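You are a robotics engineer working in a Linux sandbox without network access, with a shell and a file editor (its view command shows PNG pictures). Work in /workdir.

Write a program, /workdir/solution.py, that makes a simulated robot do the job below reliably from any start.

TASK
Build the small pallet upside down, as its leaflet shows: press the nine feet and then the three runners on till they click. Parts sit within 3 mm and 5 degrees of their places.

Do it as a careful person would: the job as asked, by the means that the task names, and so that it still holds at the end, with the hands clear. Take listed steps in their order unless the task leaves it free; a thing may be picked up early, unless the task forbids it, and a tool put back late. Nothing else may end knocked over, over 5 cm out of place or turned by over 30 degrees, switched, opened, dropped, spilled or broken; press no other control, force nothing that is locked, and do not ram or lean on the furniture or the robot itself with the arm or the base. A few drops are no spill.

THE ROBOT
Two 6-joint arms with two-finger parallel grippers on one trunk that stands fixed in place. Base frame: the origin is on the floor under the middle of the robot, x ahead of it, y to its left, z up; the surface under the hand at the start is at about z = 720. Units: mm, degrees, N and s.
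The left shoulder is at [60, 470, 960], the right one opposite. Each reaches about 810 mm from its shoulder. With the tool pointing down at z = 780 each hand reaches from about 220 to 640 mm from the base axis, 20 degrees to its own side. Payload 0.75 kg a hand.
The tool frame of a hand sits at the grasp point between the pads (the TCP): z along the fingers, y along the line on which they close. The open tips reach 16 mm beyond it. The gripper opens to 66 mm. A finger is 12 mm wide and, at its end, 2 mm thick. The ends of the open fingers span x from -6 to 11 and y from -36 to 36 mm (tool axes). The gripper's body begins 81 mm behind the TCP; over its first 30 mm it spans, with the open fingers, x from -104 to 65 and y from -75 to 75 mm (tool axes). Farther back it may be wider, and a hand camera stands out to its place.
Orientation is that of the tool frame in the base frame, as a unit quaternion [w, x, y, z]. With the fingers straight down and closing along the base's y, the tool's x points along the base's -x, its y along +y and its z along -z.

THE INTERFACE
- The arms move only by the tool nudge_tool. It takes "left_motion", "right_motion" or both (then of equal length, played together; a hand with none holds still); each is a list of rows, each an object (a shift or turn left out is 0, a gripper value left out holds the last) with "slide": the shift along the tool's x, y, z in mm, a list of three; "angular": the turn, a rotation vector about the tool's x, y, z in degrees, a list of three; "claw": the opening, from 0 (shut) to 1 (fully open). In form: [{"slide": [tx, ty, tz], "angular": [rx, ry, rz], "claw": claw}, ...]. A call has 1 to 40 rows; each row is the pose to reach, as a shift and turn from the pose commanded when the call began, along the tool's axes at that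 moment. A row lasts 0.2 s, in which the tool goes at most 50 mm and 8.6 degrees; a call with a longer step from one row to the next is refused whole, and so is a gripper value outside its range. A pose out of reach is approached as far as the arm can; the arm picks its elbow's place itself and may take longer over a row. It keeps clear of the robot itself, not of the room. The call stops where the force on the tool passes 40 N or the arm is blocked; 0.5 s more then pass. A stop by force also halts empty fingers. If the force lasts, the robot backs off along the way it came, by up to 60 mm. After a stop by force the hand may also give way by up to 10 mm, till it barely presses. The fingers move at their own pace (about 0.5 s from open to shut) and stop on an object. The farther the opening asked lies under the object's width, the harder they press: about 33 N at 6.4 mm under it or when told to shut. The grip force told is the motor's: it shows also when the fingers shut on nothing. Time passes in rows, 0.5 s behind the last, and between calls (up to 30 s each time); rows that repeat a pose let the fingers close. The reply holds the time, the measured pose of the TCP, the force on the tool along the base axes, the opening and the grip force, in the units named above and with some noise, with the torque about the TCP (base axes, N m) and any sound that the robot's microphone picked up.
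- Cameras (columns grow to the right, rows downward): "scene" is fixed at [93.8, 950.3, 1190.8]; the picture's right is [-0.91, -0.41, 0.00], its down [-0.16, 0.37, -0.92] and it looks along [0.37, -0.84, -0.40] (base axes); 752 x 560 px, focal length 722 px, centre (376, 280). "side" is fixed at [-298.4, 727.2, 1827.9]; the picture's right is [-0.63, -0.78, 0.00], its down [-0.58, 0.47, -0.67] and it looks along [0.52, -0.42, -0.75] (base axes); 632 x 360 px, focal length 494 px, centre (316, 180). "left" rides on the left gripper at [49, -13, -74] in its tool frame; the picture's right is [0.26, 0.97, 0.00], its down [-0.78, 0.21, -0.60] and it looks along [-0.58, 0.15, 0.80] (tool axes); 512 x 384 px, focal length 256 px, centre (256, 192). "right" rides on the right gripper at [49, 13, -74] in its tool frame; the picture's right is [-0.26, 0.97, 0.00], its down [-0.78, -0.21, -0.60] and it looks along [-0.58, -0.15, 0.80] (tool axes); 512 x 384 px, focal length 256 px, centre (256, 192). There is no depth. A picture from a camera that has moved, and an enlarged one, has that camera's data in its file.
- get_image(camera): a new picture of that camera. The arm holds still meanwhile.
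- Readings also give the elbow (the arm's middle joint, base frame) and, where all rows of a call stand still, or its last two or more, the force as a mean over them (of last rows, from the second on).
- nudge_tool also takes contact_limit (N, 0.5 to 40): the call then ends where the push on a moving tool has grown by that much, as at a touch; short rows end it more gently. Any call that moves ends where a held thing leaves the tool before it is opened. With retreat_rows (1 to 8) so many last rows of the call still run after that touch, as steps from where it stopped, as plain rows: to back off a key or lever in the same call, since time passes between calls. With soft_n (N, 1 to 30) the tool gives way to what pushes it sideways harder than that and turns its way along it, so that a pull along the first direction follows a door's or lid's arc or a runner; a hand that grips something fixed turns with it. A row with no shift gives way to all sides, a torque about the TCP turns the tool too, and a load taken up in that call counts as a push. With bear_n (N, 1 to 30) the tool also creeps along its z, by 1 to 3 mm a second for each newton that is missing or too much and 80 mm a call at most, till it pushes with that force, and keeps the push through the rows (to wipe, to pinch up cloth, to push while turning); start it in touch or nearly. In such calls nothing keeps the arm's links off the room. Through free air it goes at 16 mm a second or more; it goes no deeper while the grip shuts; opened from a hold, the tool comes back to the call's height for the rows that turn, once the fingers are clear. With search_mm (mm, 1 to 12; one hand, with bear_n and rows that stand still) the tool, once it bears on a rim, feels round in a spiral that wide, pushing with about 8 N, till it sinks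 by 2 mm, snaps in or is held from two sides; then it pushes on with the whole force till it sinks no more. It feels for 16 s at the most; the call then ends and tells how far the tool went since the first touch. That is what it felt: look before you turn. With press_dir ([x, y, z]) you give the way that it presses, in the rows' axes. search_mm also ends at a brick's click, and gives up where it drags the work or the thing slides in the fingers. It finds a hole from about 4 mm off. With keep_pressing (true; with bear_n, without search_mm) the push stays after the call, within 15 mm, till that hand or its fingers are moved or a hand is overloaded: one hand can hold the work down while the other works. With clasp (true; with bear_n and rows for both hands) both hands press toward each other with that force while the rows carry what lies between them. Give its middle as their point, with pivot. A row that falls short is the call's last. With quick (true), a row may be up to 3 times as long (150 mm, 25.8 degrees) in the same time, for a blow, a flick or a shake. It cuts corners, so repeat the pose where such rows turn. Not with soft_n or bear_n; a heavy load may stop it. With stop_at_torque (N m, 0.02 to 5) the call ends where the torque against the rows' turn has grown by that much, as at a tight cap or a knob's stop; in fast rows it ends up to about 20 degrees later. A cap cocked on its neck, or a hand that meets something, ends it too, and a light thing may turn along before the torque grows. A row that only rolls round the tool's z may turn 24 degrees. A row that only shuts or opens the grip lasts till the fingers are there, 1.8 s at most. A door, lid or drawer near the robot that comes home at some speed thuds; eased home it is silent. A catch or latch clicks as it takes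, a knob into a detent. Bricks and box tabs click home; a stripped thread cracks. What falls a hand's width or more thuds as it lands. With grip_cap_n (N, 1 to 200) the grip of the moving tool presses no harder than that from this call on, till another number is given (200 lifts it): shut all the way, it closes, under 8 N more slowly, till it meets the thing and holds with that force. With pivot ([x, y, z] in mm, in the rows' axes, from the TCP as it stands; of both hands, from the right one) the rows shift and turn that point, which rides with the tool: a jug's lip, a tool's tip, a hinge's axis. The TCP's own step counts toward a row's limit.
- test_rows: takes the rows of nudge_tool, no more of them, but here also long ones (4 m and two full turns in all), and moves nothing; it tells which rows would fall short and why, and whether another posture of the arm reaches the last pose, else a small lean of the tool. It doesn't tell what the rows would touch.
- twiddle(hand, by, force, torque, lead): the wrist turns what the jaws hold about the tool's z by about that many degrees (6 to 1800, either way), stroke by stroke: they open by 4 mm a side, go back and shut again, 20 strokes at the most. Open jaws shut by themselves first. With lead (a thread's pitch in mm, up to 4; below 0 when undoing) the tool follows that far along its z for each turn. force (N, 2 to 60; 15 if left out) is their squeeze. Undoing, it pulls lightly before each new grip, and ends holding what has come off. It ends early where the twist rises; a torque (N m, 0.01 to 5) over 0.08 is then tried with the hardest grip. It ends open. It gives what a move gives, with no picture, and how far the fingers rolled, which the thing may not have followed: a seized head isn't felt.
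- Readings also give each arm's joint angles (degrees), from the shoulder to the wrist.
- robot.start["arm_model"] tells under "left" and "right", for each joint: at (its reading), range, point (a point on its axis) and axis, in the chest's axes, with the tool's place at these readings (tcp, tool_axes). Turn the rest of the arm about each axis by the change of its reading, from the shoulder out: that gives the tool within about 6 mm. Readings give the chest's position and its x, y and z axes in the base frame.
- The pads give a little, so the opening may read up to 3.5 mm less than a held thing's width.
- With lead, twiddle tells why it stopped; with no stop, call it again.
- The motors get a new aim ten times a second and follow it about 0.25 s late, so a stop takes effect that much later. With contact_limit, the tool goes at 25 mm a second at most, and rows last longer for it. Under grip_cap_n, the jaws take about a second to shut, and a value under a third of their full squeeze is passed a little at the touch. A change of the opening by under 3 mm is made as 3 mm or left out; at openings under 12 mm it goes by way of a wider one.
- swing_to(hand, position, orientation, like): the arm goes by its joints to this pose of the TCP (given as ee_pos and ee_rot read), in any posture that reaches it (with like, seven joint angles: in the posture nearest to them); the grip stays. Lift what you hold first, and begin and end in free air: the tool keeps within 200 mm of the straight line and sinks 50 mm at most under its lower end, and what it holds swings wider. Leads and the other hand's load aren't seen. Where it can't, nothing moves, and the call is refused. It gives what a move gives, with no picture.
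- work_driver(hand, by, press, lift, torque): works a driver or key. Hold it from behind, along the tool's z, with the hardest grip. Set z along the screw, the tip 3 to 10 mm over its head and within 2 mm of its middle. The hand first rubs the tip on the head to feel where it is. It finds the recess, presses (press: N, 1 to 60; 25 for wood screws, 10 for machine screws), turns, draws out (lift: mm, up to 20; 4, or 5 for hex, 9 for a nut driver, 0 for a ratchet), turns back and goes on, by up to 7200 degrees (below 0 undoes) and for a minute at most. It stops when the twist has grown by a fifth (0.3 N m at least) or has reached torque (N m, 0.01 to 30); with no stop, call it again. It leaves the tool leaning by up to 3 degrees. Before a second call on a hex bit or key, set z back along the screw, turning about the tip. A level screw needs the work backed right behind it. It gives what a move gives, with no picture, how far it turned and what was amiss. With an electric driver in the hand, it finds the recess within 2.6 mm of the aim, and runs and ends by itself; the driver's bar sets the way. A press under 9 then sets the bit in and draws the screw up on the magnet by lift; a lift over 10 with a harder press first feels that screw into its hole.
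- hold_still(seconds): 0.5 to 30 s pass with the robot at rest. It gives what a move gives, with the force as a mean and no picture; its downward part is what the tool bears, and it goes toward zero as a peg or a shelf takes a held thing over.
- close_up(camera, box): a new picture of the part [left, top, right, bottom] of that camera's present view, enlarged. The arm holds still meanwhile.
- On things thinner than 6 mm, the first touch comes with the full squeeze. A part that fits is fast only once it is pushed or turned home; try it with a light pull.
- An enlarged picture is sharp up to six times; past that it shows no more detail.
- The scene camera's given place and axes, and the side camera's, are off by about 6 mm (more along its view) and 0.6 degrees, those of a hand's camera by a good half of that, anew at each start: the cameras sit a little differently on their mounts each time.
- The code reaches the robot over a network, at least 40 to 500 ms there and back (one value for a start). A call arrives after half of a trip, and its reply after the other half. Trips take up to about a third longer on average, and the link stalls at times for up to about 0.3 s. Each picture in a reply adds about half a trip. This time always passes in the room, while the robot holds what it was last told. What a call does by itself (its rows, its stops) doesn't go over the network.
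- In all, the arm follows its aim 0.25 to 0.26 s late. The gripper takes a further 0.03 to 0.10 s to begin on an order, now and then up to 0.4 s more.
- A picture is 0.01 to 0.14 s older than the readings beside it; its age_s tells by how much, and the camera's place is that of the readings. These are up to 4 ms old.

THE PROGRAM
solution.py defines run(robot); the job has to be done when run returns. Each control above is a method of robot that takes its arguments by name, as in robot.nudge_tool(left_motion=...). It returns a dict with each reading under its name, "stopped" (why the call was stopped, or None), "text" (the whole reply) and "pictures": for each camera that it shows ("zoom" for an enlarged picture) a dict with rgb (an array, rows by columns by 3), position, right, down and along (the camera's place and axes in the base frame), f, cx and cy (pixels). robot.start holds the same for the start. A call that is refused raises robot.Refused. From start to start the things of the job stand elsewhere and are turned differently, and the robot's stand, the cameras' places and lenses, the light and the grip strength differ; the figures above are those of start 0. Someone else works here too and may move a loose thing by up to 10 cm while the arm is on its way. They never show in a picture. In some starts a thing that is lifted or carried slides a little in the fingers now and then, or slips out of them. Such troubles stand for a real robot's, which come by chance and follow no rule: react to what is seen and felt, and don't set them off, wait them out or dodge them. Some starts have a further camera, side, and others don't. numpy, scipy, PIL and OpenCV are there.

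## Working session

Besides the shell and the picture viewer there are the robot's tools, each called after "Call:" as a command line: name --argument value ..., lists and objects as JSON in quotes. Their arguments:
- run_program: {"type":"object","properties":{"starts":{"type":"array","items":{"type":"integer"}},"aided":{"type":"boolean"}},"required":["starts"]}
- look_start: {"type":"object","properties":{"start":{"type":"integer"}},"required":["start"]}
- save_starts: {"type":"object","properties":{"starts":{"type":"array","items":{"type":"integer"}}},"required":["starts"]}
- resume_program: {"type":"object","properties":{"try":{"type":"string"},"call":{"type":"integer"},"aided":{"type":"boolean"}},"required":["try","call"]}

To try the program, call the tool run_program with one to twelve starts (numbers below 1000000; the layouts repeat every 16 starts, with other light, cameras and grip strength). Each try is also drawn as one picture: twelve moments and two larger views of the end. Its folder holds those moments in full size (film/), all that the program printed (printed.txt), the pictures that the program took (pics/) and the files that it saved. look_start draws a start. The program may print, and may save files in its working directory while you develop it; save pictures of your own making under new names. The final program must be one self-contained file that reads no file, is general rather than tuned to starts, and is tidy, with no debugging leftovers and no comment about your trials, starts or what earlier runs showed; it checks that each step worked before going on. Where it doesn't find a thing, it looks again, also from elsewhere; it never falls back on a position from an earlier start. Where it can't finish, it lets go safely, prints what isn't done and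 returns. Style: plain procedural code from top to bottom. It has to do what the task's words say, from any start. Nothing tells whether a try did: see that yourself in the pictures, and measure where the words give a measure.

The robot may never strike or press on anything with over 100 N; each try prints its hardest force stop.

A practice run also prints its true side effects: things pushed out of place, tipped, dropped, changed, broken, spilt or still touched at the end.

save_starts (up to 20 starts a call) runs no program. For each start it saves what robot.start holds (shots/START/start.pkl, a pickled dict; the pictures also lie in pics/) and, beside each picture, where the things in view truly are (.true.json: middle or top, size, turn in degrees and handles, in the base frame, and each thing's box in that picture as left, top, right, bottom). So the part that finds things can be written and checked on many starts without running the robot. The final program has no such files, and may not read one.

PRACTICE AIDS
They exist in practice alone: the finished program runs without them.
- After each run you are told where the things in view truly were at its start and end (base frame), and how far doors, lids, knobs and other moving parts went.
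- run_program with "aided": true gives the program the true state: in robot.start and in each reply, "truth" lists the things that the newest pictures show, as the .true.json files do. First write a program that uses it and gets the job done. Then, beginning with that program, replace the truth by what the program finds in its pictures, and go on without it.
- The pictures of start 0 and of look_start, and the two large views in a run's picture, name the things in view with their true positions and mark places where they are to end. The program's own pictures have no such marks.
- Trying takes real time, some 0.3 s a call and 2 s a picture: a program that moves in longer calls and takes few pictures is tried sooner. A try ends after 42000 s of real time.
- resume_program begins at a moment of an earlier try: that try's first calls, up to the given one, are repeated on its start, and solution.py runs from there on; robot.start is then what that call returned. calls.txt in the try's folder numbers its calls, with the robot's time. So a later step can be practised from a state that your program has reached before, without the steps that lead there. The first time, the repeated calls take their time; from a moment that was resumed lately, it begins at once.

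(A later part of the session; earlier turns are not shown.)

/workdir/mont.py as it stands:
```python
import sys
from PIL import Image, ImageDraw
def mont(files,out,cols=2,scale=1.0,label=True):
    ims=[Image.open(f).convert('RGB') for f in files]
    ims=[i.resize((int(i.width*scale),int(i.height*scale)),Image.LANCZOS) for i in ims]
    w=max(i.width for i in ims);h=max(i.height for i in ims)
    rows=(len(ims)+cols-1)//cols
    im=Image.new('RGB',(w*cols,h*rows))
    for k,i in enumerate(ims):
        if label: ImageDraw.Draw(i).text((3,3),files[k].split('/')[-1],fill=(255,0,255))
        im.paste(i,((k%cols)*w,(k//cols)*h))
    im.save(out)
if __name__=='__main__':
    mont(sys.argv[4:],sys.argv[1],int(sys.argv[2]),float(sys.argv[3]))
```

Call:
run_program --starts '[8,5]' --aided true

```text
start 8: the program ran to its end; ended at 115 s after 91 calls; force stops 0; side effects: none; picture: runs/004_start8/film.png
truly, at the start (base frame, mm): pallet deck middle [445.0, 80.0, 733.0], turned -90.0 degrees; pallet foot middle [378.0, 512.0, 756.0], turned -96.0 degrees; pallet foot middle [369.0, 436.0, 756.0], turned -96.0 degrees; pallet foot middle [361.0, 361.0, 756.0], turned -96.0 degrees; pallet foot middle [465.0, 502.0, 756.0], turned -96.0 degrees; pallet foot middle [457.0, 427.0, 756.0], turned -96.0 degrees; pallet foot middle [448.0, 351.0, 756.0], turned -96.0 degrees; pallet foot middle [552.0, 492.0, 756.0], turned -96.0 degrees; pallet foot middle [544.0, 417.0, 756.0], turned -96.0 degrees; pallet foot middle [535.0, 341.0, 756.0], turned -96.0 degrees; pallet runner middle [443.0, -187.0, 737.0], turned -88.0 degrees; pallet runner middle [446.0, -265.0, 737.0], turned -88.0 degrees; pallet runner middle [449.0, -343.0, 737.0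], turned -88.0 degrees; foot tray middle [457.0, 427.0, 725.0], turned -96.0 degrees; runner tray middle [446.0, -265.0, 724.0], turned -88.0 degrees
truly, at the end (base frame, mm): pallet deck middle [445.0, 80.0, 733.0], turned -90.0 degrees; pallet foot middle [378.0, 512.0, 756.0], turned -96.0 degrees; pallet foot middle [369.0, 436.0, 756.0], turned -96.0 degrees; pallet foot middle [361.0, 361.0, 756.0], turned -96.0 degrees; pallet foot middle [465.0, 502.0, 756.0], turned -96.0 degrees; pallet foot middle [457.0, 427.0, 756.0], turned -96.0 degrees; pallet foot middle [448.0, 351.0, 756.0], turned -96.0 degrees; pallet foot middle [552.0, 492.0, 756.0], turned -96.0 degrees; pallet foot middle [544.0, 417.0, 756.0], turned -96.0 degrees; pallet foot middle [535.0, 341.0, 756.0], turned -96.0 degrees; pallet runner middle [443.0, -187.0, 737.0], turned -88.0 degrees; pallet runner middle [446.0, -265.0, 737.0], turned -88.0 degrees; pallet runner middle [449.0, -343.0, 737.0], turned -88.0 degrees; foot tray middle [457.0, 427.0, 725.0], turned -96.0 degrees; left full carton flap middle [534.0, -605.0, 1122.0], turned to 243.0 degrees (shut 0.0, open 190.0); runner tray middle [446.0, -265.0, 724.0], turned -88.0 degrees
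truly, parts that move: left full carton flap turns from 0 (shut) to 190 (open) degrees: 243 at the start, 243 to 243 on the way, 243 at the end
, -0.7, -4.9] None 50.3
left [281.1 238.1 858.2] err [ 2.   2.5 -1.6] [ 1.   0.4 -0.1] F [5.1, -5.6, -1.4] None 52.3
left [319.9 146.8 971.1] err [ 0.1  3.8 -0.3] [ 0.6 -0.5 -0.1] F [-5.7, 7.9, -3.2] None 54.6
left [ 330.  400. 1000.] err [ 1.7 -2.7 -2.3] [ 0.1  0.6 -0.1] F [9.0, -1.6, 1.7] None 57.9
right [330.6 -53.2 887.1] err [ 1.7 -2.1  6. ] [ 0.5 -0.5 -0.2] F [-5.8, -9.3, -0.5] None 61.0
right [258.5 -13.3 975.7] err [ 1.4 -2.   4.5] [ 0.4 -0.7 -0.5] F [-5.0, -12.6, -3.6] None 63.2
right [ 310.1 -109.2  920.9] err [-1.3  1.5 -6.8] [-0.9  0.8  0. ] F [4.9, 8.6, -1.7] None 65.7
right [331.2 -85.4 834. ] err [ 2.2 -1.2  3.5] [ 0.6 -0.5 -0. ] F [-5.6, -8.2, 0.2] None 67.8
right [300.5   8.  899.5] err [  1.2  -4.6 -15.3] [-1.9  0.8 -0.2] F [2.5, 5.4, -2.9] None 69.7
right [274.3 -50.6 922.5] err [-0.9  0.2  6. ] [ 0.7 -0.3  0.1] F [-6.7, -12.2, -0.8] None 72.6
right [ 268.8 -140.4  926.9] err [-1.3  0.9 -3.8] [-0.9  0.4  0.1] F [3.8, 7.4, -1.1] None 75.7
right [359.8   5.4 916.4] err [-1.5 -0.8  5.8] [ 0.2 -0.4  0.4] F [-5.3, -8.5, 0.0] None 78.1
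right [266.7  15.9 914.1] err [ 2.3 -1.8  5.8] [ 0.4 -0.4 -0.4] F [-4.4, -10.2, -1.9] None 80.2
right [ 338.9 -135.7  927.3] err [ 0.6  2.5 -9.5] [-0.7  0.8 -0.1] F [6.1, 8.7, -0.1] None 82.7
right [312.1 -35.6 950.8] err [ 1.1 -1.   5.7] [ 0.4 -0.7  0.1] F [-6.0, -12.1, -3.2] None 84.6
right [428.1 -81.4 849. ] err [-0.4  1.4  2.1] [-0.1  0.2 -0. ] F [3.6, 3.9, 2.0] None 87.3
right [355.6 -26.1 862. ] err [ -1.4  -2.9 -10.1] [-1.3  0.7  0.1] F [-1.0, -1.4, -4.7] None 89.9
right [385.8 -14.6 835.5] err [ 1.3 -1.   6. ] [ 0.3 -0.4 -0.2] F [-5.2, -9.1, 1.1] None 92.3
right [347.3 -50.7 887.2] err [  0.4  -0.7 -10.6] [-1.   0.4 -0.3] F [6.2, 9.2, -2.8] None 94.5
right [329.2 -26.7 894.1] err [ 1.  -1.2  4.9] [ 0.6 -0.3 -0.4] F [-7.3, -15.3, -1.9] None 97.2
right [296.5  -8.8 887.9] err [  1.4  -2.9 -12.8] [-1.5  0.6 -0.1] F [6.6, 10.7, -1.5] None 99.6
right [368.8  11.7 882.7] err [0.1 1.  6.4] [ 0.1 -0.2  0.4] F [1.1, 3.9, 2.5] None 101.7
right [276.9  13.7 850.6] err [ 2.3 -2.1  5.8] [ 0.3 -0.7 -0.4] F [-4.9, -10.1, -0.1] None 104.4
right [282.6 -73.3 913.5] err [ -1.    1.4 -10.2] [-1.   0.3  0.2] F [4.1, 6.6, -1.6] None 106.4
right [320.6  22.5 913.1] err [ 0.6 -1.9  5.7] [ 0.1 -0.3 -0.1] F [-1.0, -6.2, 1.5] None 108.9
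right [312.  -49.2 950.4] err [ 0.7  0.8 -8. ] [-0.8  0.1 -0. ] F [5.4, 9.2, -2.1] None 110.9
right [ 330. -400. 1000.] err [-2.   2.  -6.8] [ 1.   1.1 -0.1] F [1.3, -0.1, -4.6] None 114.8
taken

start 5: the program ran to its end; ended at 109 s after 91 calls; force stops 0; side effects: none; picture: runs/004_start5/film.png
truly, at the start (base frame, mm): pallet deck middle [445.0, 80.0, 733.0], turned -90.0 degrees; pallet foot middle [331.0, 511.0, 756.0], turned -91.0 degrees; pallet foot middle [330.0, 435.0, 756.0], turned -91.0 degrees; pallet foot middle [328.0, 359.0, 756.0], turned -91.0 degrees; pallet foot middle [419.0, 509.0, 756.0], turned -91.0 degrees; pallet foot middle [418.0, 433.0, 756.0], turned -91.0 degrees; pallet foot middle [416.0, 357.0, 756.0], turned -91.0 degrees; pallet foot middle [516.0, 476.0, 747.0], turned -101.0 degrees; pallet foot middle [506.0, 431.0, 756.0], turned -91.0 degrees; pallet foot middle [600.0, 364.0, 743.0], turned -63.0 degrees; pallet runner middle [425.0, -202.0, 737.0], turned -91.0 degrees; pallet runner middle [423.0, -280.0, 737.0], turned -91.0 degrees; pallet runner middle [421.0, -358.0, 737.0], turned -91.0 degrees; foot tray middle [418.0, 433.0, 725.0], turned -91.0 degrees; runner tray middle [423.0, -280.0, 724.0], turned -91.0 degrees; pallet leaflet middle [740.0, 114.0, 853.0], turned -89.0 degrees
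truly, at the end (base frame, mm): pallet deck middle [445.0, 80.0, 733.0], turned -90.0 degrees; pallet foot middle [331.0, 511.0, 756.0], turned -91.0 degrees; pallet foot middle [330.0, 435.0, 756.0], turned -91.0 degrees; pallet foot middle [328.0, 359.0, 756.0], turned -91.0 degrees; pallet foot middle [419.0, 509.0, 756.0], turned -91.0 degrees; pallet foot middle [418.0, 433.0, 756.0], turned -91.0 degrees; pallet foot middle [416.0, 357.0, 756.0], turned -91.0 degrees; pallet foot middle [516.0, 476.0, 747.0], turned -101.0 degrees; pallet foot middle [506.0, 431.0, 756.0], turned -91.0 degrees; pallet foot middle [600.0, 364.0, 743.0], turned -63.0 degrees; pallet runner middle [425.0, -202.0, 737.0], turned -91.0 degrees; pallet runner middle [423.0, -280.0, 737.0], turned -91.0 degrees; pallet runner middle [421.0, -358.0, 737.0], turned -91.0 degrees; foot tray middle [418.0, 433.0, 725.0], turned -91.0 degrees; runner tray middle [423.0, -280.0, 724.0], turned -91.0 degrees; left full carton flap middle [534.0, -605.0, 1122.0], turned to 243.0 degrees (shut 0.0, open 190.0)
truly, parts that move: left full carton flap turns from 0 (shut) to 190 (open) degrees: 243 at the start, 243 to 243 on the way, 243 at the end
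 -0.1] F [3.5, -4.2, -3.6] None 47.8
left [281.1 238.1 858.2] err [ 1.6  0.6 -3. ] [1.1 0.  0. ] F [5.8, -7.1, -2.0] None 49.6
left [319.9 146.8 971.1] err [-0.4  3.3  0.3] [ 0.3 -0.6 -0.1] F [-7.4, 10.1, -4.2] None 51.9
left [ 330.  400. 1000.] err [ 2.  -1.4 -2.5] [ 0.2  0.5 -0. ] F [8.3, -2.9, 3.5] None 54.9
right [330.6 -53.2 887.1] err [ 0.8 -2.2  4.5] [ 0.5 -0.2 -0.6] F [-6.4, -9.8, -0.8] None 58.0
right [258.5 -13.3 975.7] err [ 1.1 -1.   4.5] [ 0.5 -0.4 -0.3] F [-5.5, -13.0, -4.2] None 60.1
right [ 310.1 -109.2  920.9] err [-0.1  0.4 -6.3] [-0.8  0.7  0.4] F [5.2, 8.8, -1.7] None 62.6
right [331.2 -85.4 834. ] err [0.1 0.3 5.5] [ 0.5 -0.2  0.2] F [-5.1, -8.8, 0.6] None 64.4
right [300.5   8.  899.5] err [  0.7  -3.5 -15. ] [-1.9  0.8 -0.1] F [2.7, 5.7, -3.4] None 66.2
right [274.3 -50.6 922.5] err [-0.7 -0.1  4.8] [ 0.4 -0.4  0.1] F [-6.1, -13.3, -2.1] None 69.0
right [ 268.8 -140.4  926.9] err [-1.3  0.8 -2.7] [-0.9  0.5  0.3] F [4.1, 8.1, -1.5] None 72.1
right [359.8   5.4 916.4] err [-3.2  0.1  3. ] [ 0.3 -0.2  0.2] F [-5.5, -8.1, 0.1] None 74.3
right [266.7  15.9 914.1] err [ 1.4 -2.5  4.7] [ 0.3 -0.2 -0.2] F [-3.0, -10.8, -1.6] None 76.3
right [ 338.9 -135.7  927.3] err [-1.3  1.7 -6.7] [-0.6  0.8  0. ] F [6.2, 8.9, -0.8] None 78.5
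right [312.1 -35.6 950.8] err [ 1.5 -1.8  5.3] [ 0.4 -0.3  0.1] F [-6.1, -12.3, -2.6] None 80.4
right [428.1 -81.4 849. ] err [-2.   2.2  1.3] [-0.   0.2  0.1] F [4.1, 4.9, 2.1] None 83.0
right [355.6 -26.1 862. ] err [ -0.4  -3.7 -10.9] [-0.8  0.7 -0.2] F [-1.8, -2.8, -3.6] None 85.5
right [385.8 -14.6 835.5] err [ 0.4 -2.3  5.2] [ 0.3 -0.4 -0.1] F [-5.4, -8.8, 0.9] None 87.7
right [347.3 -50.7 887.2] err [ -0.8   0.3 -10.4] [-0.7  0.5  0.2] F [6.3, 9.9, -3.2] None 89.7
right [329.2 -26.7 894.1] err [ 1.4 -1.3  4.7] [ 0.4 -0.2 -0.6] F [-7.9, -15.2, -1.9] None 92.3
right [296.5  -8.8 887.9] err [  0.7  -1.7 -12.3] [-1.7  0.6 -0.1] F [5.2, 10.9, -1.3] None 94.6
right [368.8  11.7 882.7] err [-1.6  1.1  4.9] [-0.2 -0.2  0.4] F [0.6, 0.1, 2.1] None 96.6
right [276.9  13.7 850.6] err [ 1.9 -1.9  4.8] [ 0.1 -0.5 -0.3] F [-3.4, -7.8, 0.7] None 99.4
right [282.6 -73.3 913.5] err [-0.7  2.9 -8.1] [-0.6  0.   0.5] F [5.3, 9.6, -2.0] None 101.3
right [320.6  22.5 913.1] err [ 0.6 -4.5  5.2] [-0.2 -0.1 -0.4] F [-3.7, -8.6, 0.0] None 103.7
right [312.  -49.2 950.4] err [-0.3  1.9 -8. ] [-0.7  0.4 -0.1] F [4.9, 8.9, -1.7] None 105.6
right [ 330. -400. 1000.] err [ 0.3  0.9 -5. ] [0.8 0.8 0.2] F [5.6, 2.0, -2.3] None 109.4
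taken
```

```bash
cd /workdir; ls runs/004_start8/pics | grep png | wc -l; python3 mont.py v/a.png 3 1 $(ls runs/004_start8/pics/*_left.png | sed -n '2,7p') $(ls runs/004_start8/pics/*_right.png | sed -n '2,4p')
```

```text
48
```

View /workdir/v/a.png

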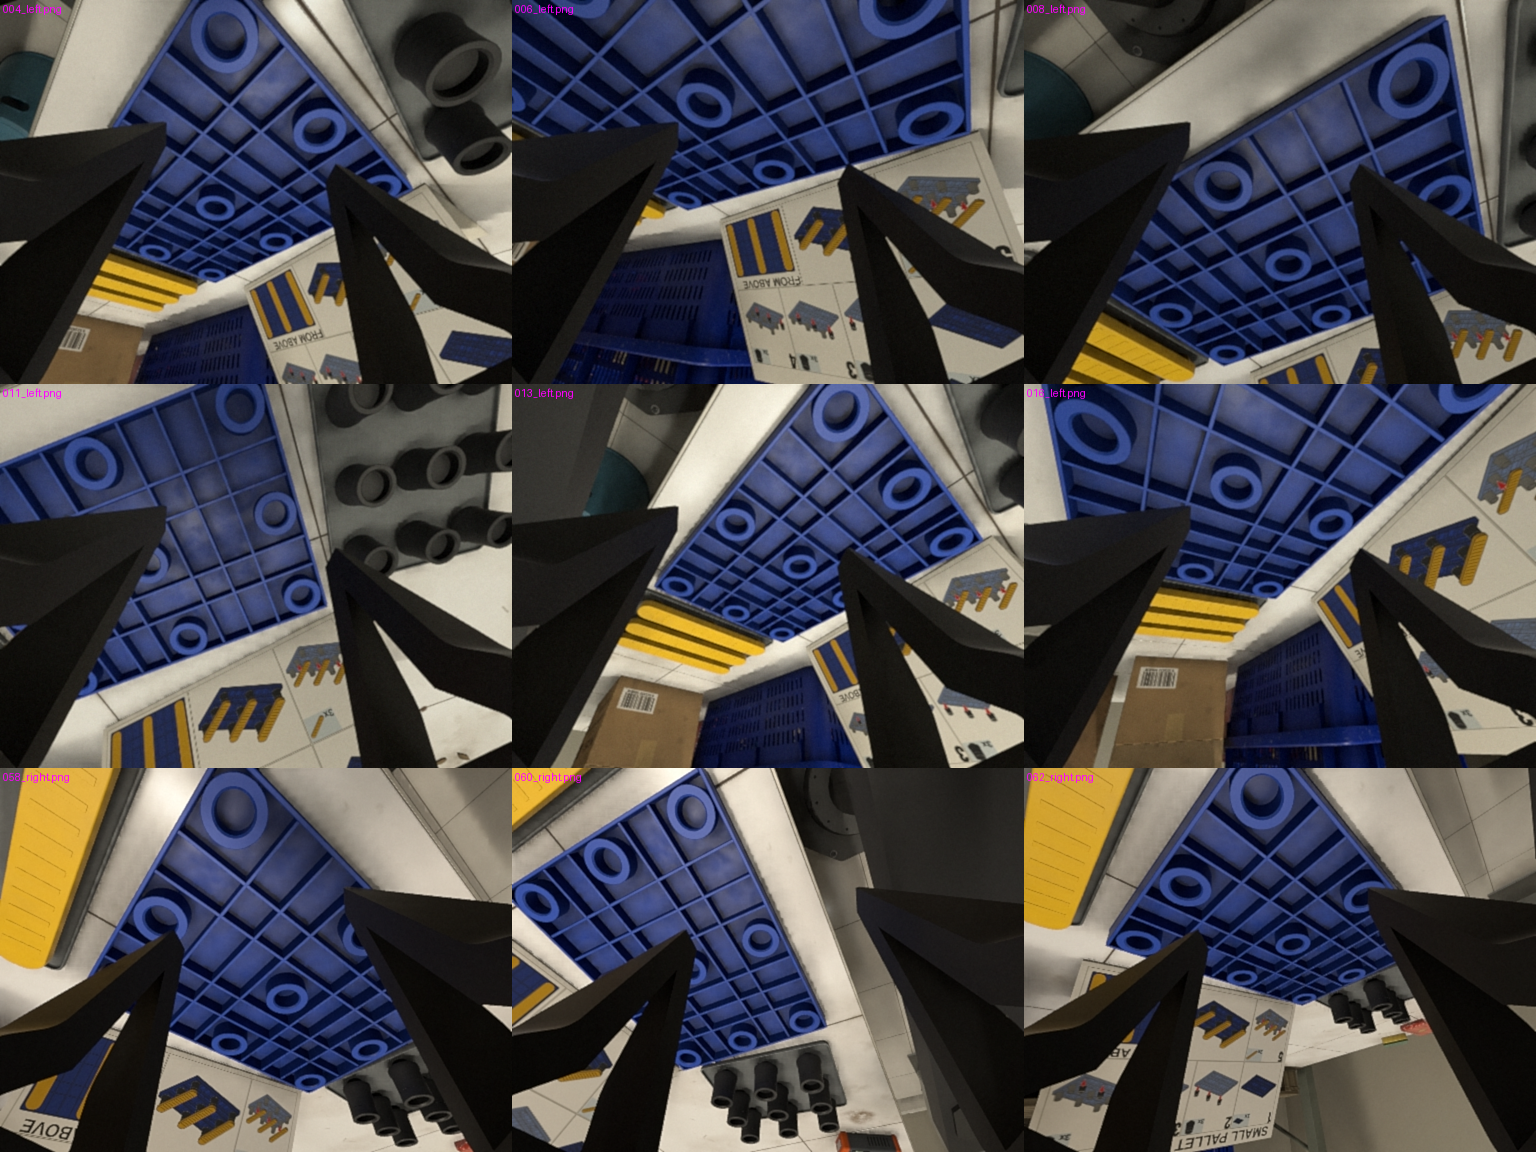

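```bash
cd /workdir; cat > vis.py <<'EOF'
import numpy as np, cv2, pickle
from scipy.spatial.transform import Rotation as Rot
from PIL import Image
np.set_printoptions(precision=2,suppress=True,linewidth=170)
def camR(c): 
    M=np.array([c['right'],c['down'],c['along']]).T
    u,_,vt=np.linalg.svd(M); return u@vt
def proj(c,P,R=None,t=None):
    R=camR(c) if R is None else R; t=np.array(c['position']) if t is None else t
    Q=(np.asarray(P,float)-t)@R
    return np.stack([c['f']*Q[...,0]/Q[...,2]+c['cx']-.5,c['f']*Q[...,1]/Q[...,2]+c['cy']-.5],-1),Q[...,2]
def rect(c,x0,x1,y0,y1,z,res=1.,R=None,t=None,img=None):
    xs=np.arange(x1,x0,-res);ys=np.arange(y1,y0,-res)
    X,Y=np.meshgrid(xs,ys,indexing='ij')
    uv,d=proj(c,np.stack([X,Y,np.full_like(X,z)],-1),R,t)
    uv[d<1]=-100
    return cv2.remap(c['rgb'] if img is None else img,uv[...,0].astype('f4'),uv[...,1].astype('f4'),cv2.INTER_LINEAR)
def tile(ims,cols,out):
    h=max(i.shape[0] for i in ims);w=max(i.shape[1] for i in ims)
    rows=(len(ims)+cols-1)//cols
    M=np.zeros((rows*h,cols*w,3),np.uint8)
    for k,i in enumerate(ims):
        if i.ndim==2: i=np.dstack([i]*3)
        M[(k//cols)*h:(k//cols)*h+i.shape[0],(k%cols)*w:(k%cols)*w+i.shape[1]]=i
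    Image.fromarray(M).save(out)
EOF
python3 -c "
from vis import *
L=pickle.load(open('runs/004_start8/log.pkl','rb'))['log']
ims=[]
for e in L[:6]+L[22:25]:
    im=rect(e['im'],445-190,445+190,80-250,80+250,746)
    for i in (-120,0,120):
        for j in (-170,0,170): cv2.circle(im,(250+j,190+i),25,(255,0,0),1)
    cv2.rectangle(im,(50,40),(450,340),(255,0,0),1)
    ims.append(im)
tile(ims,3,'v/a.png')
"
```

```text
(no output)
```

View /workdir/v/a.png

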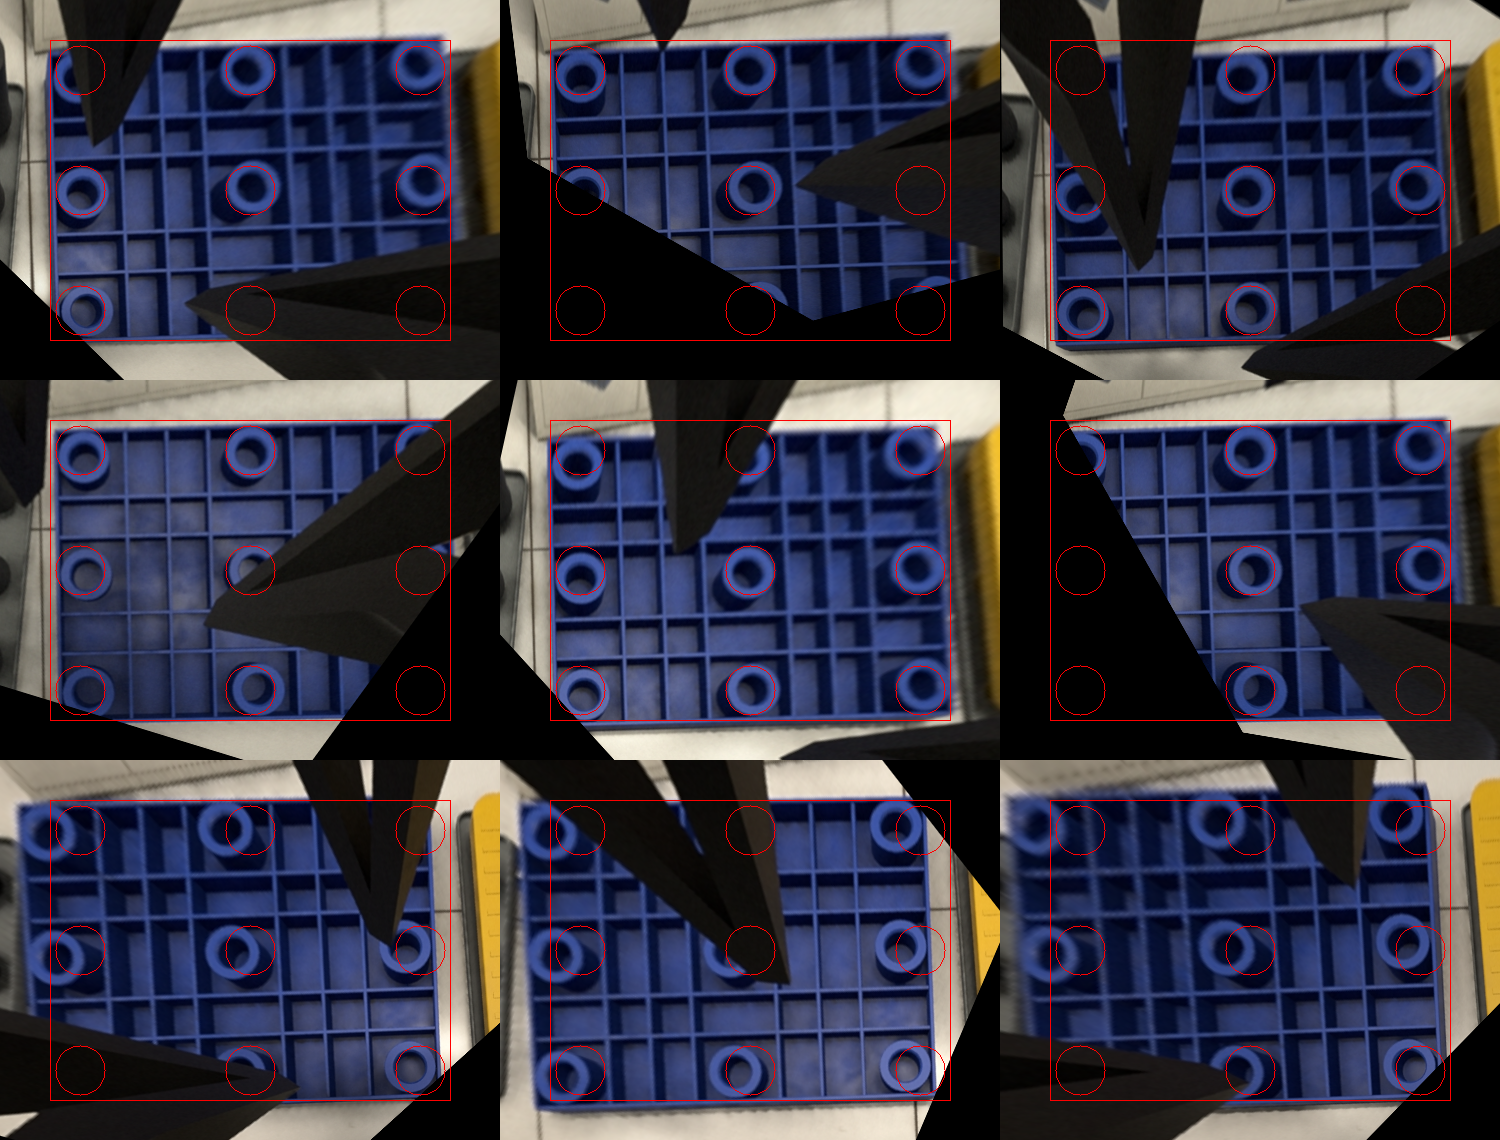

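```bash
cd /workdir; cat > fit1.py <<'EOF'
from vis import *
from scipy import ndimage as ndi
import sys
SOCK=[(x,y) for x in(-120,0,120) for y in(-170,0,170)]
def template(res=2.,pad=10):
    xs=np.arange(150+pad,-150-pad,-res);ys=np.arange(200+pad,-200-pad,-res)
    X,Y=np.meshgrid(xs,ys,indexing='ij');T=np.zeros_like(X)
    ins=(abs(X)<=150)&(abs(Y)<=200)
    for x,y in SOCK:
        r=np.hypot(X-x,Y-y);T[(r<25)&(r>16)]=1
    for x in(40,80,149): T[(abs(abs(X)-x)<1.6)&ins]=1
    for y in(42.5,85,127.5,199): T[(abs(abs(Y)-y)<1.6)&ins]=1
    return T.astype('f4'),ins
def model(ro=25,ribx=(40,80),riby=(42.5,85,127.5),dz=0):
    P=[];T=[];K=[];G=[]
    for x,y in SOCK:
        for a in np.radians(np.arange(0,360,10)):
            P.append([x+ro*np.cos(a),y+ro*np.sin(a),0]);T.append([np.cos(a),np.sin(a),0]);K.append(0);G.append(0)
    for i,x in enumerate(ribx):
        for s in(-1,1):
            for y in np.arange(-190,191,8.):
                if min(abs(abs(y)-np.array(riby)))>6: P.append([s*x,y,dz]);T.append([s,0,0]);K.append(1);G.append(1+i)
    for i,y in enumerate(riby):
        for s in(-1,1):
            for x in np.arange(-140,141,8.):
                if min(abs(abs(x)-np.array(ribx)))>6: P.append([x,s*y,dz]);T.append([0,s,0]);K.append(1);G.append(3+i)
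    return np.array(P),np.array(T,float),np.array(K),np.array(G)
def feat(c):
    f=c['rgb'].astype('f4'); b=f[...,2]-np.maximum(f[...,0],f[...,1])*1.15
    return f[...,2]*.5+f[...,1]*.5, (b>6)
def fit(c,R,t,M,ranges=(6,4,2.5,1.5,1.5)):
    P,N,K,G=M; g,blue=feat(c); g=cv2.GaussianBlur(g,(0,0),.6); bl=cv2.erode(blue.astype('u1'),np.ones((3,3)))
    for rg in ranges:
        uv,d=proj(c,P,R,t); T=np.cross([0,0,1.],N)
        ut=proj(c,P+T,R,t)[0]-uv; un=proj(c,P+N,R,t)[0]-uv
        n=np.stack([ut[:,1],-ut[:,0]],1);n/=np.linalg.norm(n,axis=1)[:,None]; sc=(n*un).sum(1); n*=np.sign(sc)[:,None]; sc=abs(sc)
        s=np.linspace(-rg,rg,25)
        def samp(o,img=g): 
            q=uv[:,None]+n[:,None]*((s[None]+o)*sc[:,None])[...,None]
            return cv2.remap(img,q[...,0].astype('f4'),q[...,1].astype('f4'),cv2.INTER_LINEAR)
        h=(1/sc)[:,None]; w=np.maximum(2.4,1.6*h)
        e=np.where(K[:,None]==0,samp(-h)-samp(h),samp(0*h)-.5*(samp(w)+samp(-w)))
        i=np.clip(e.argmax(1),1,23);k=np.arange(len(P));a,b,cc=e[k,i-1],e[k,i],e[k,i+1]
        off=s[i]+np.clip(.5*(a-cc)/np.minimum(a-2*b+cc,-1e-6),-1,1)*(s[1]-s[0])
        ok=(d>20)&(b>5)&(b>=a)&(b>=cc)&(samp(0*h,bl.astype('f4')).min(1)>.5)
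        tgt=uv+n*(off*sc)[:,None]
        for it in range(3):
            Q=(P-t)@R; uv2=proj(c,P,R,t)[0]; r=((tgt-uv2)*n).sum(1)
            gq=c['f']/Q[:,2:]*np.stack([n[:,0],n[:,1],-(n[:,0]*Q[:,0]+n[:,1]*Q[:,1])/Q[:,2]],1)
            gw=gq@R.T
            J=np.hstack([-gw,-np.cross(P-t,gw)])
            wt=ok/(1+(r/(.25*rg*sc+.1))**2)
            dx=np.linalg.solve(J.T@(J*wt[:,None])+np.diag([1e-3]*3+[10]*3),J.T@(wt*r))
            t=t+dx[:3];R=Rot.from_rotvec(dx[3:]).as_matrix()@R
    return R,t,ok,r/sc,r
def init(c,R,t):
    g,blue=feat(c); best=None; T,_=template(); T=cv2.GaussianBlur(T,(0,0),1.2)
    im=rect(c,-220,220,-270,270,0,2.,R,t,g); m=rect(c,-220,220,-270,270,0,2.,R,t,blue.astype('f4'))
    hp=(im-cv2.GaussianBlur(im*m,(0,0),4)/(cv2.GaussianBlur(m,(0,0),4)+1e-3))*m
    T=T-cv2.GaussianBlur(T,(0,0),4)
    for a in np.arange(-6,6.1,1):
      for sc in (.94,.97,1,1.03,1.06):
        A=cv2.getRotationMatrix2D((135,110),a,sc)
        s=cv2.matchTemplate(cv2.warpAffine(hp,A,(270,220)),T,cv2.TM_CCORR)
        _,v,_,l=cv2.minMaxLoc(s)
        if best is None or v>best[0]: best=(v,A,l)
    v,A,l=best; Ai=cv2.invertAffineTransform(A)
    P=np.array([[x,y,0.] for x,y in SOCK]); px=np.stack([(210-P[:,1])/2+l[0],(160-P[:,0])/2+l[1],np.ones(9)],1)@Ai.T
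    W=np.stack([220-2*px[:,1],270-2*px[:,0],np.zeros(9)],1)
    uv,d=proj(c,W,R,t);k=d>30
    Km=np.array([[c['f'],0,c['cx']-.5],[0,c['f'],c['cy']-.5],[0,0,1]])
    _,rv,tv=cv2.solvePnP(P[k],uv[k],Km,None,Rot.from_matrix(R.T).as_rotvec().reshape(3,1).copy(),(-R.T@t).reshape(3,1).copy(),True)
    R=Rot.from_rotvec(rv.ravel()).as_matrix().T
    return R,-R@tv.ravel()
if __name__=='__main__':
  for run in sys.argv[1:]:
    D=pickle.load(open(f'runs/{run}/log.pkl','rb'));L=D['log']
    dk=[t for t in D['truth'] if t['name']=='pallet deck'][0]; o=np.array(dk['centre'][:2]+[746.]); Rd=Rot.from_euler('z',dk['yaw']+90,degrees=True).as_matrix()
    M=model(); out=[];ims=[];res=[]
    for e in L:
        c=e['im'];R0=Rd.T@camR(c);t0=Rd.T@(c['position']-o)
        R,t=init(c,R0,t0)
        R,t,ok,r,rp=fit(c,R,t,M,(6,6,4,4,2.5,2,2))
        print(e['h'],ok.sum(),'%.2f'%np.median(abs(rp[ok])),t-t0,np.degrees(Rot.from_matrix(R@R0.T).as_rotvec()),np.array([np.median(r[ok&(M[3]==g)]) for g in range(6)]))
        out.append((Rd@R,Rd@t+o,ok.sum(),np.median(abs(rp[ok]))))
        ims.append(rect(c,-165,165,-215,215,0,.33,R,t))
    pickle.dump(out,open(f'runs/{run}/poses.pkl','wb'))
    st=np.array(ims).astype('f4'); m=(st[...,2]>1.15*st[...,1]+6)[...,None]
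    Image.fromarray(np.clip((st*m).sum(0)/np.maximum(m.sum(0),1)*1.6,0,255).astype('u1')).save('v/a.png')
EOF
python3 fit1.py 004_start8
```

```text
left 359 0.20 [-1.09  5.04  4.63] [ 0.67 -1.04 -1.67] [-0.24 -0.48  0.05  0.11  0.08  0.1 ]
left 302 0.22 [-1.53  3.34  3.26] [ 0.89 -1.09 -1.69] [-0.36 -0.74 -0.1  -0.03  0.08  0.03]
left 357 0.36 [-2.95  5.54  2.16] [-0.28 -1.05 -1.84] [-0.19 -0.12  0.48  0.   -0.08  0.23]
left 371 0.26 [-2.53  4.08  5.36] [ 0.45 -0.94 -1.27] [ 0.54 -0.82 -0.2  -0.05 -0.07  0.12]
left 427 0.23 [-1.6   4.6   3.12] [ 0.27 -1.27 -1.48] [-0.47 -0.4  -0.02  0.05  0.12  0.03]
left 285 0.38 [-4.07  0.93  3.38] [ 1.15 -2.15 -1.34] [-0.17 -0.78 -0.12  0.2  -0.12 -0.01]
left 264 0.17 [-2.24  3.79  2.47] [ 0.83 -1.2  -1.62] [-0.34 -0.44  0.06  0.04  0.1   0.07]
left 408 0.21 [-3.44  4.24  4.29] [ 1.01 -1.27 -1.35] [-0.78 -0.54  0.06 -0.    0.05 -0.03]
left 406 0.22 [-0.06  4.49  3.33] [ 0.34 -1.18 -1.58] [-0.75 -0.41 -0.28  0.08  0.1   0.11]
left 376 0.18 [-1.76  3.23  3.74] [ 0.86 -1.42 -1.43] [-0.73 -0.48  0.07 -0.02 -0.   -0.  ]
left 317 0.20 [-3.12  2.17  6.24] [ 0.6  -0.93 -1.33] [ 0.02 -0.6  -0.09 -0.    0.   -0.03]
left 300 0.19 [-5.1   4.96  4.12] [ 0.83 -1.11 -1.72] [ 0.12 -0.12  0.76 -0.02  0.08  0.22]
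left 384 0.33 [-0.12  4.89  2.7 ] [ 0.02 -0.8  -1.8 ] [-0.25 -0.51 -0.06  0.09  0.28  0.28]
left 307 0.21 [-0.92  2.65  3.41] [ 0.37 -1.2  -1.77] [-0.5  -0.48  0.09 -0.07  0.01 -0.02]
left 321 0.17 [-2.09  2.43  2.08] [ 0.61 -1.31 -1.78] [-0.58 -0.41  0.05 -0.07  0.02 -0.05]
left 313 0.22 [-4.19  1.29  3.16] [ 0.53 -1.24 -1.64] [-0.36 -0.31  0.17 -0.05 -0.05  0.12]
left 387 0.32 [-0.99  5.74  3.57] [ 0.08 -0.89 -1.72] [-0.04 -0.52 -0.12 -0.04  0.16  0.04]
left 267 0.23 [-1.1   2.69  4.22] [ 0.13 -1.15 -1.68] [-0.54 -0.38  0.22 -0.05 -0.03 -0.08]
left 329 0.47 [-0.43  4.75  1.35] [-0.02 -0.97 -1.8 ] [ 0.37 -0.3  -0.36  0.33  0.21 -0.13]
left 387 0.25 [-3.77  4.1   3.92] [ 0.33 -1.24 -1.56] [-0.33 -0.46  0.15  0.04 -0.11 -0.06]
left 350 0.18 [-2.98  3.74  4.86] [ 0.54 -1.04 -1.64] [-0.07 -0.34  0.34  0.03  0.03  0.1 ]
left 434 0.25 [-3.9   4.44  4.12] [ 0.25 -1.26 -1.43] [-0.04 -0.34  0.17 -0.11 -0.1  -0.03]
right 372 0.23 [-0.61 -5.29  5.13] [-0.82  0.82 -2.53] [ 0.18 -0.48  0.03  0.04  0.07 -0.02]
right 409 0.25 [ 0.27 -7.44  5.14] [-0.73  0.71 -2.23] [ 0.03 -0.39 -0.   -0.18 -0.03 -0.14]
right 369 0.18 [-1.17 -5.69  5.08] [-0.5   1.74 -2.45] [-0.21 -0.47  0.15 -0.01  0.07  0.11]
right 296 0.18 [-0.53 -5.38  5.22] [-0.9   0.98 -2.7 ] [ 0.   -0.49  0.15 -0.05  0.08  0.04]
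right 351 0.18 [ 0.43 -5.65  3.13] [-0.88  1.51 -2.73] [-0.84 -0.4  -0.09  0.03  0.06  0.05]
right 383 0.18 [-1.21 -4.8   7.59] [-1.28  0.08 -2.33] [-0.51 -0.39  0.22  0.03  0.01 -0.1 ]
right 351 0.19 [-2.82 -6.69  6.2 ] [-0.71  1.52 -2.94] [-0.33 -0.08  0.85  0.12  0.22  0.37]
right 318 0.27 [ 1.09 -5.34  2.46] [-0.1   1.88 -2.41] [-0.33 -0.36 -0.18 -0.04  0.05 -0.02]
right 390 0.24 [ 1.71 -6.71  4.64] [-0.55  1.41 -2.44] [-0.23 -0.35  0.02 -0.1   0.07 -0.1 ]
right 320 0.19 [-1.04 -6.01  6.43] [-0.61  1.09 -2.7 ] [-0.21 -0.38  0.17  0.14  0.1   0.24]
right 404 0.21 [-1.11 -5.2   6.31] [-1.13  0.56 -2.23] [ 0.09 -0.34  0.16  0.05  0.04 -0.15]
right 312 0.25 [ 0.43 -5.09  4.62] [-0.09  2.09 -2.17] [-0.04 -0.53  0.05  0.    0.06  0.04]
right 297 0.28 [ 2.11 -5.9   2.34] [-0.18  1.55 -2.63] [-0.48 -0.19  0.03  0.14  0.16 -0.02]
right 219 0.41 [ 4.25 -5.83  2.38] [-0.16  1.54 -2.75] [-0.08 -0.21 -0.39  0.23  0.12 -0.38]
right 303 0.19 [ 0.46 -4.76  4.48] [-0.71  1.13 -2.73] [-0.39 -0.48  0.18  0.    0.02  0.12]
right 433 0.29 [ 1.2  -7.27  4.81] [-0.55  0.6  -2.23] [ 0.13 -0.33  0.09 -0.08  0.12  0.18]
right 343 0.32 [ 2.12 -6.64  4.13] [-0.47  1.51 -2.42] [-0.29 -0.32  0.02  0.1   0.25 -0.16]
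right 286 0.35 [ 2.54 -5.99  1.53] [ 0.11  1.48 -2.86] [-0.09 -0.39 -0.31 -0.15  0.03 -0.02]
right 301 0.18 [-0.07 -5.14  4.92] [-0.99  1.12 -2.55] [-0.34 -0.48  0.18  0.02  0.04  0.03]
right 369 0.16 [-1.64 -4.81  6.35] [-1.05  0.86 -2.57] [-0.2  -0.48  0.22  0.03  0.09  0.02]
right 361 0.27 [ 3.25 -6.68  3.13] [-0.11  1.49 -2.81] [-0.26 -0.43 -0.15 -0.09 -0.07 -0.11]
right 407 0.22 [ 0.02 -5.04  4.39] [-0.39  2.14 -1.98] [-0.41 -0.54 -0.08  0.08  0.12  0.1 ]
```

View /workdir/v/a.png

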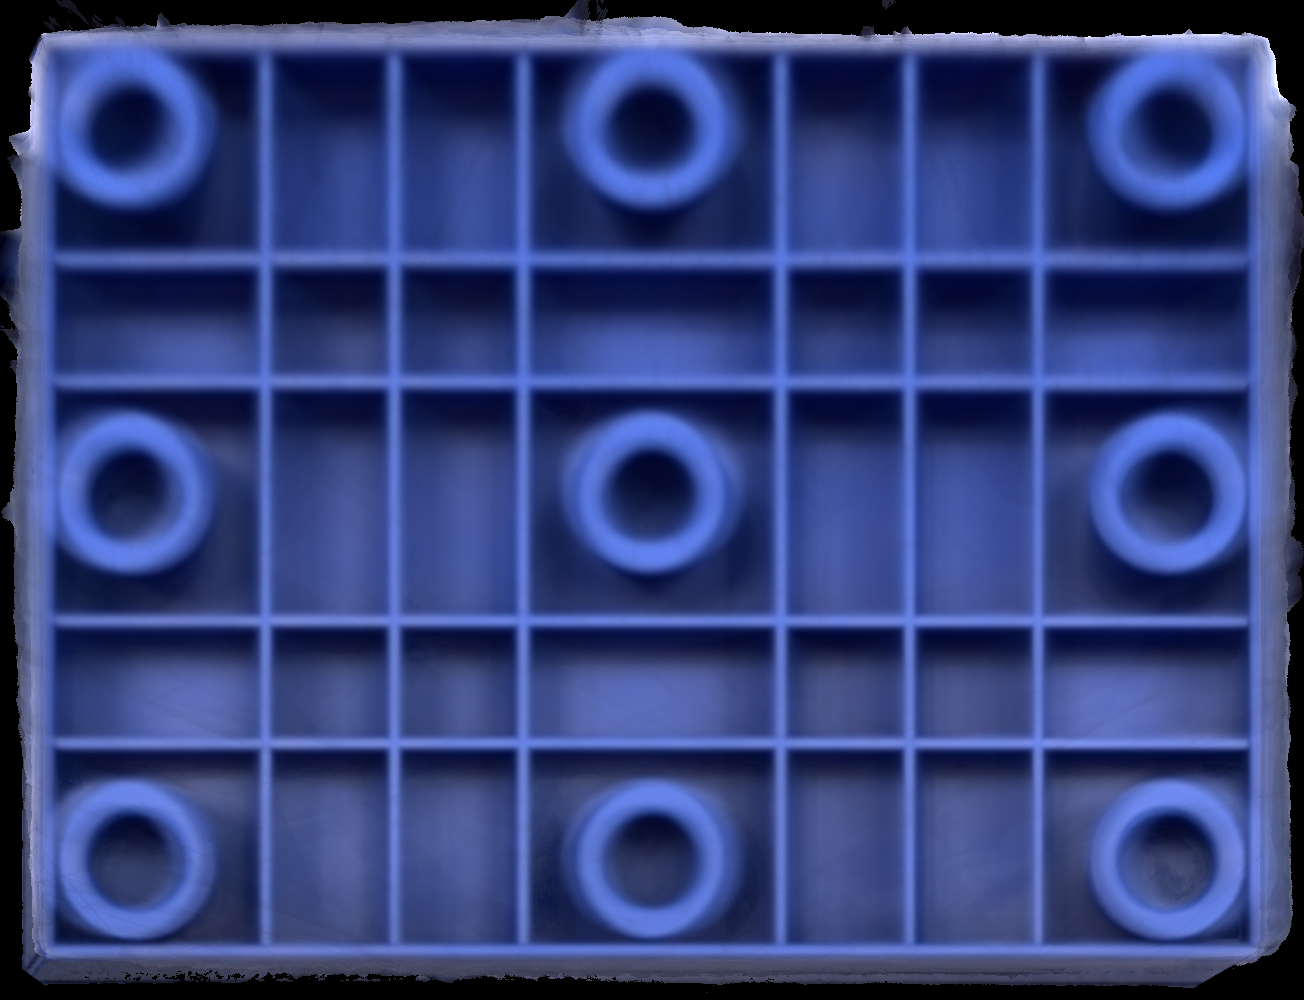

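```bash
cd /workdir; cat > fit2.py <<'EOF'
from fit1 import *
D=pickle.load(open('runs/004_start8/log.pkl','rb'));L=D['log'];PO=pickle.load(open('runs/004_start8/poses.pkl','rb'))
o=np.array([445,80,746.])
for dz in (-3,-4,-5):
  for ro,rx in ((25,40),(25,39.5)):
    M=model(ro=ro,ribx=(rx,80),dz=dz);rs=[];ms=[]
    for e,(R,t,_,_) in zip(L,PO):
        R,t,ok,r,rp=fit(e['im'],R,t-o+[0,0,dz],M,(4,4,2.5,2,2))
        rs.append([np.mean(abs(rp[ok&(M[3]==0)])),np.mean(abs(rp[ok&(M[3]>0)])),ok.sum()]);ms.append([np.median(r[ok&(M[3]==g)]) for g in range(6)])
    print(dz,ro,rx,np.mean(rs,0)*10,np.mean(ms,0))
EOF
python3 fit2.py
```

```text
-3 25 40 [   5.19    2.01 4254.77] [ 0.47 -0.45  0.15  0.02  0.03  0.06]
-3 25 39.5 [   5.12    1.38 4238.18] [0.45 0.   0.07 0.02 0.03 0.04]
-4 25 40 [   6.72    2.04 4379.32] [ 0.93 -0.45  0.13  0.01  0.04  0.07]
-4 25 39.5 [   6.77    1.39 4360.68] [ 0.93 -0.02  0.03  0.01  0.03  0.05]
-5 25 40 [   6.31    2.   4089.77] [ 0.63 -0.48  0.1   0.    0.02  0.04]
-5 25 39.5 [   6.36    1.38 4090.  ] [ 0.64 -0.04  0.01  0.01  0.02  0.03]
```

```bash
cd /workdir; cat > fit2.py <<'EOF'
from fit1 import *
D=pickle.load(open('runs/004_start8/log.pkl','rb'));L=D['log'];PO=pickle.load(open('runs/004_start8/poses.pkl','rb'))
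o=np.array([445,80,746.])
for dz in (-3.5,-4,-4.5):
  for ro,rx in ((25.7,39.5),(26,39.5),):
    M=model(ro=ro,ribx=(rx,80),dz=dz);rs=[];ms=[];ims=[];ims2=[]
    for e,(R,t,_,_) in zip(L,PO):
        R,t,ok,r,rp=fit(e['im'],R,t-o+[0,0,dz],M,(4,4,2.5,2,2))
        rs.append([np.mean(abs(rp[ok&(M[3]==0)])),np.mean(abs(rp[ok&(M[3]>0)])),ok.sum()]);ms.append([np.median(r[ok&(M[3]==g)]) for g in range(6)])
        if dz==-4 and ro==26:
            ims.append(rect(e['im'],-165,-65,110,210,0,.15,R,t));ims2.append(rect(e['im'],-165,-65,110,210,-4,.15,R,t))
    print(dz,ro,rx,np.mean(rs,0)*10,np.mean(ms,0))
    if ims: tile([np.median(ims[:22],0).astype('u1'),np.median(ims2[:22],0).astype('u1')],2,'v/a.png')
EOF
python3 fit2.py
```

```text
-3.5 25.7 39.5 [   3.77    1.62 4520.68] [0.21 0.03 0.15 0.02 0.04 0.06]
-3.5 26 39.5 [   3.88    1.69 4525.91] [-0.05  0.03  0.15  0.02  0.04  0.04]
-4 25.7 39.5 [   3.61    1.5  4494.77] [0.31 0.03 0.16 0.01 0.04 0.07]
-4 26 39.5 [   3.51    1.53 4496.82] [0.05 0.04 0.16 0.02 0.05 0.07]
-4.5 25.7 39.5 [   3.66    1.49 4402.27] [0.28 0.03 0.14 0.01 0.03 0.06]
-4.5 26 39.5 [   3.57    1.55 4431.14] [0.01 0.05 0.17 0.01 0.05 0.09]
```

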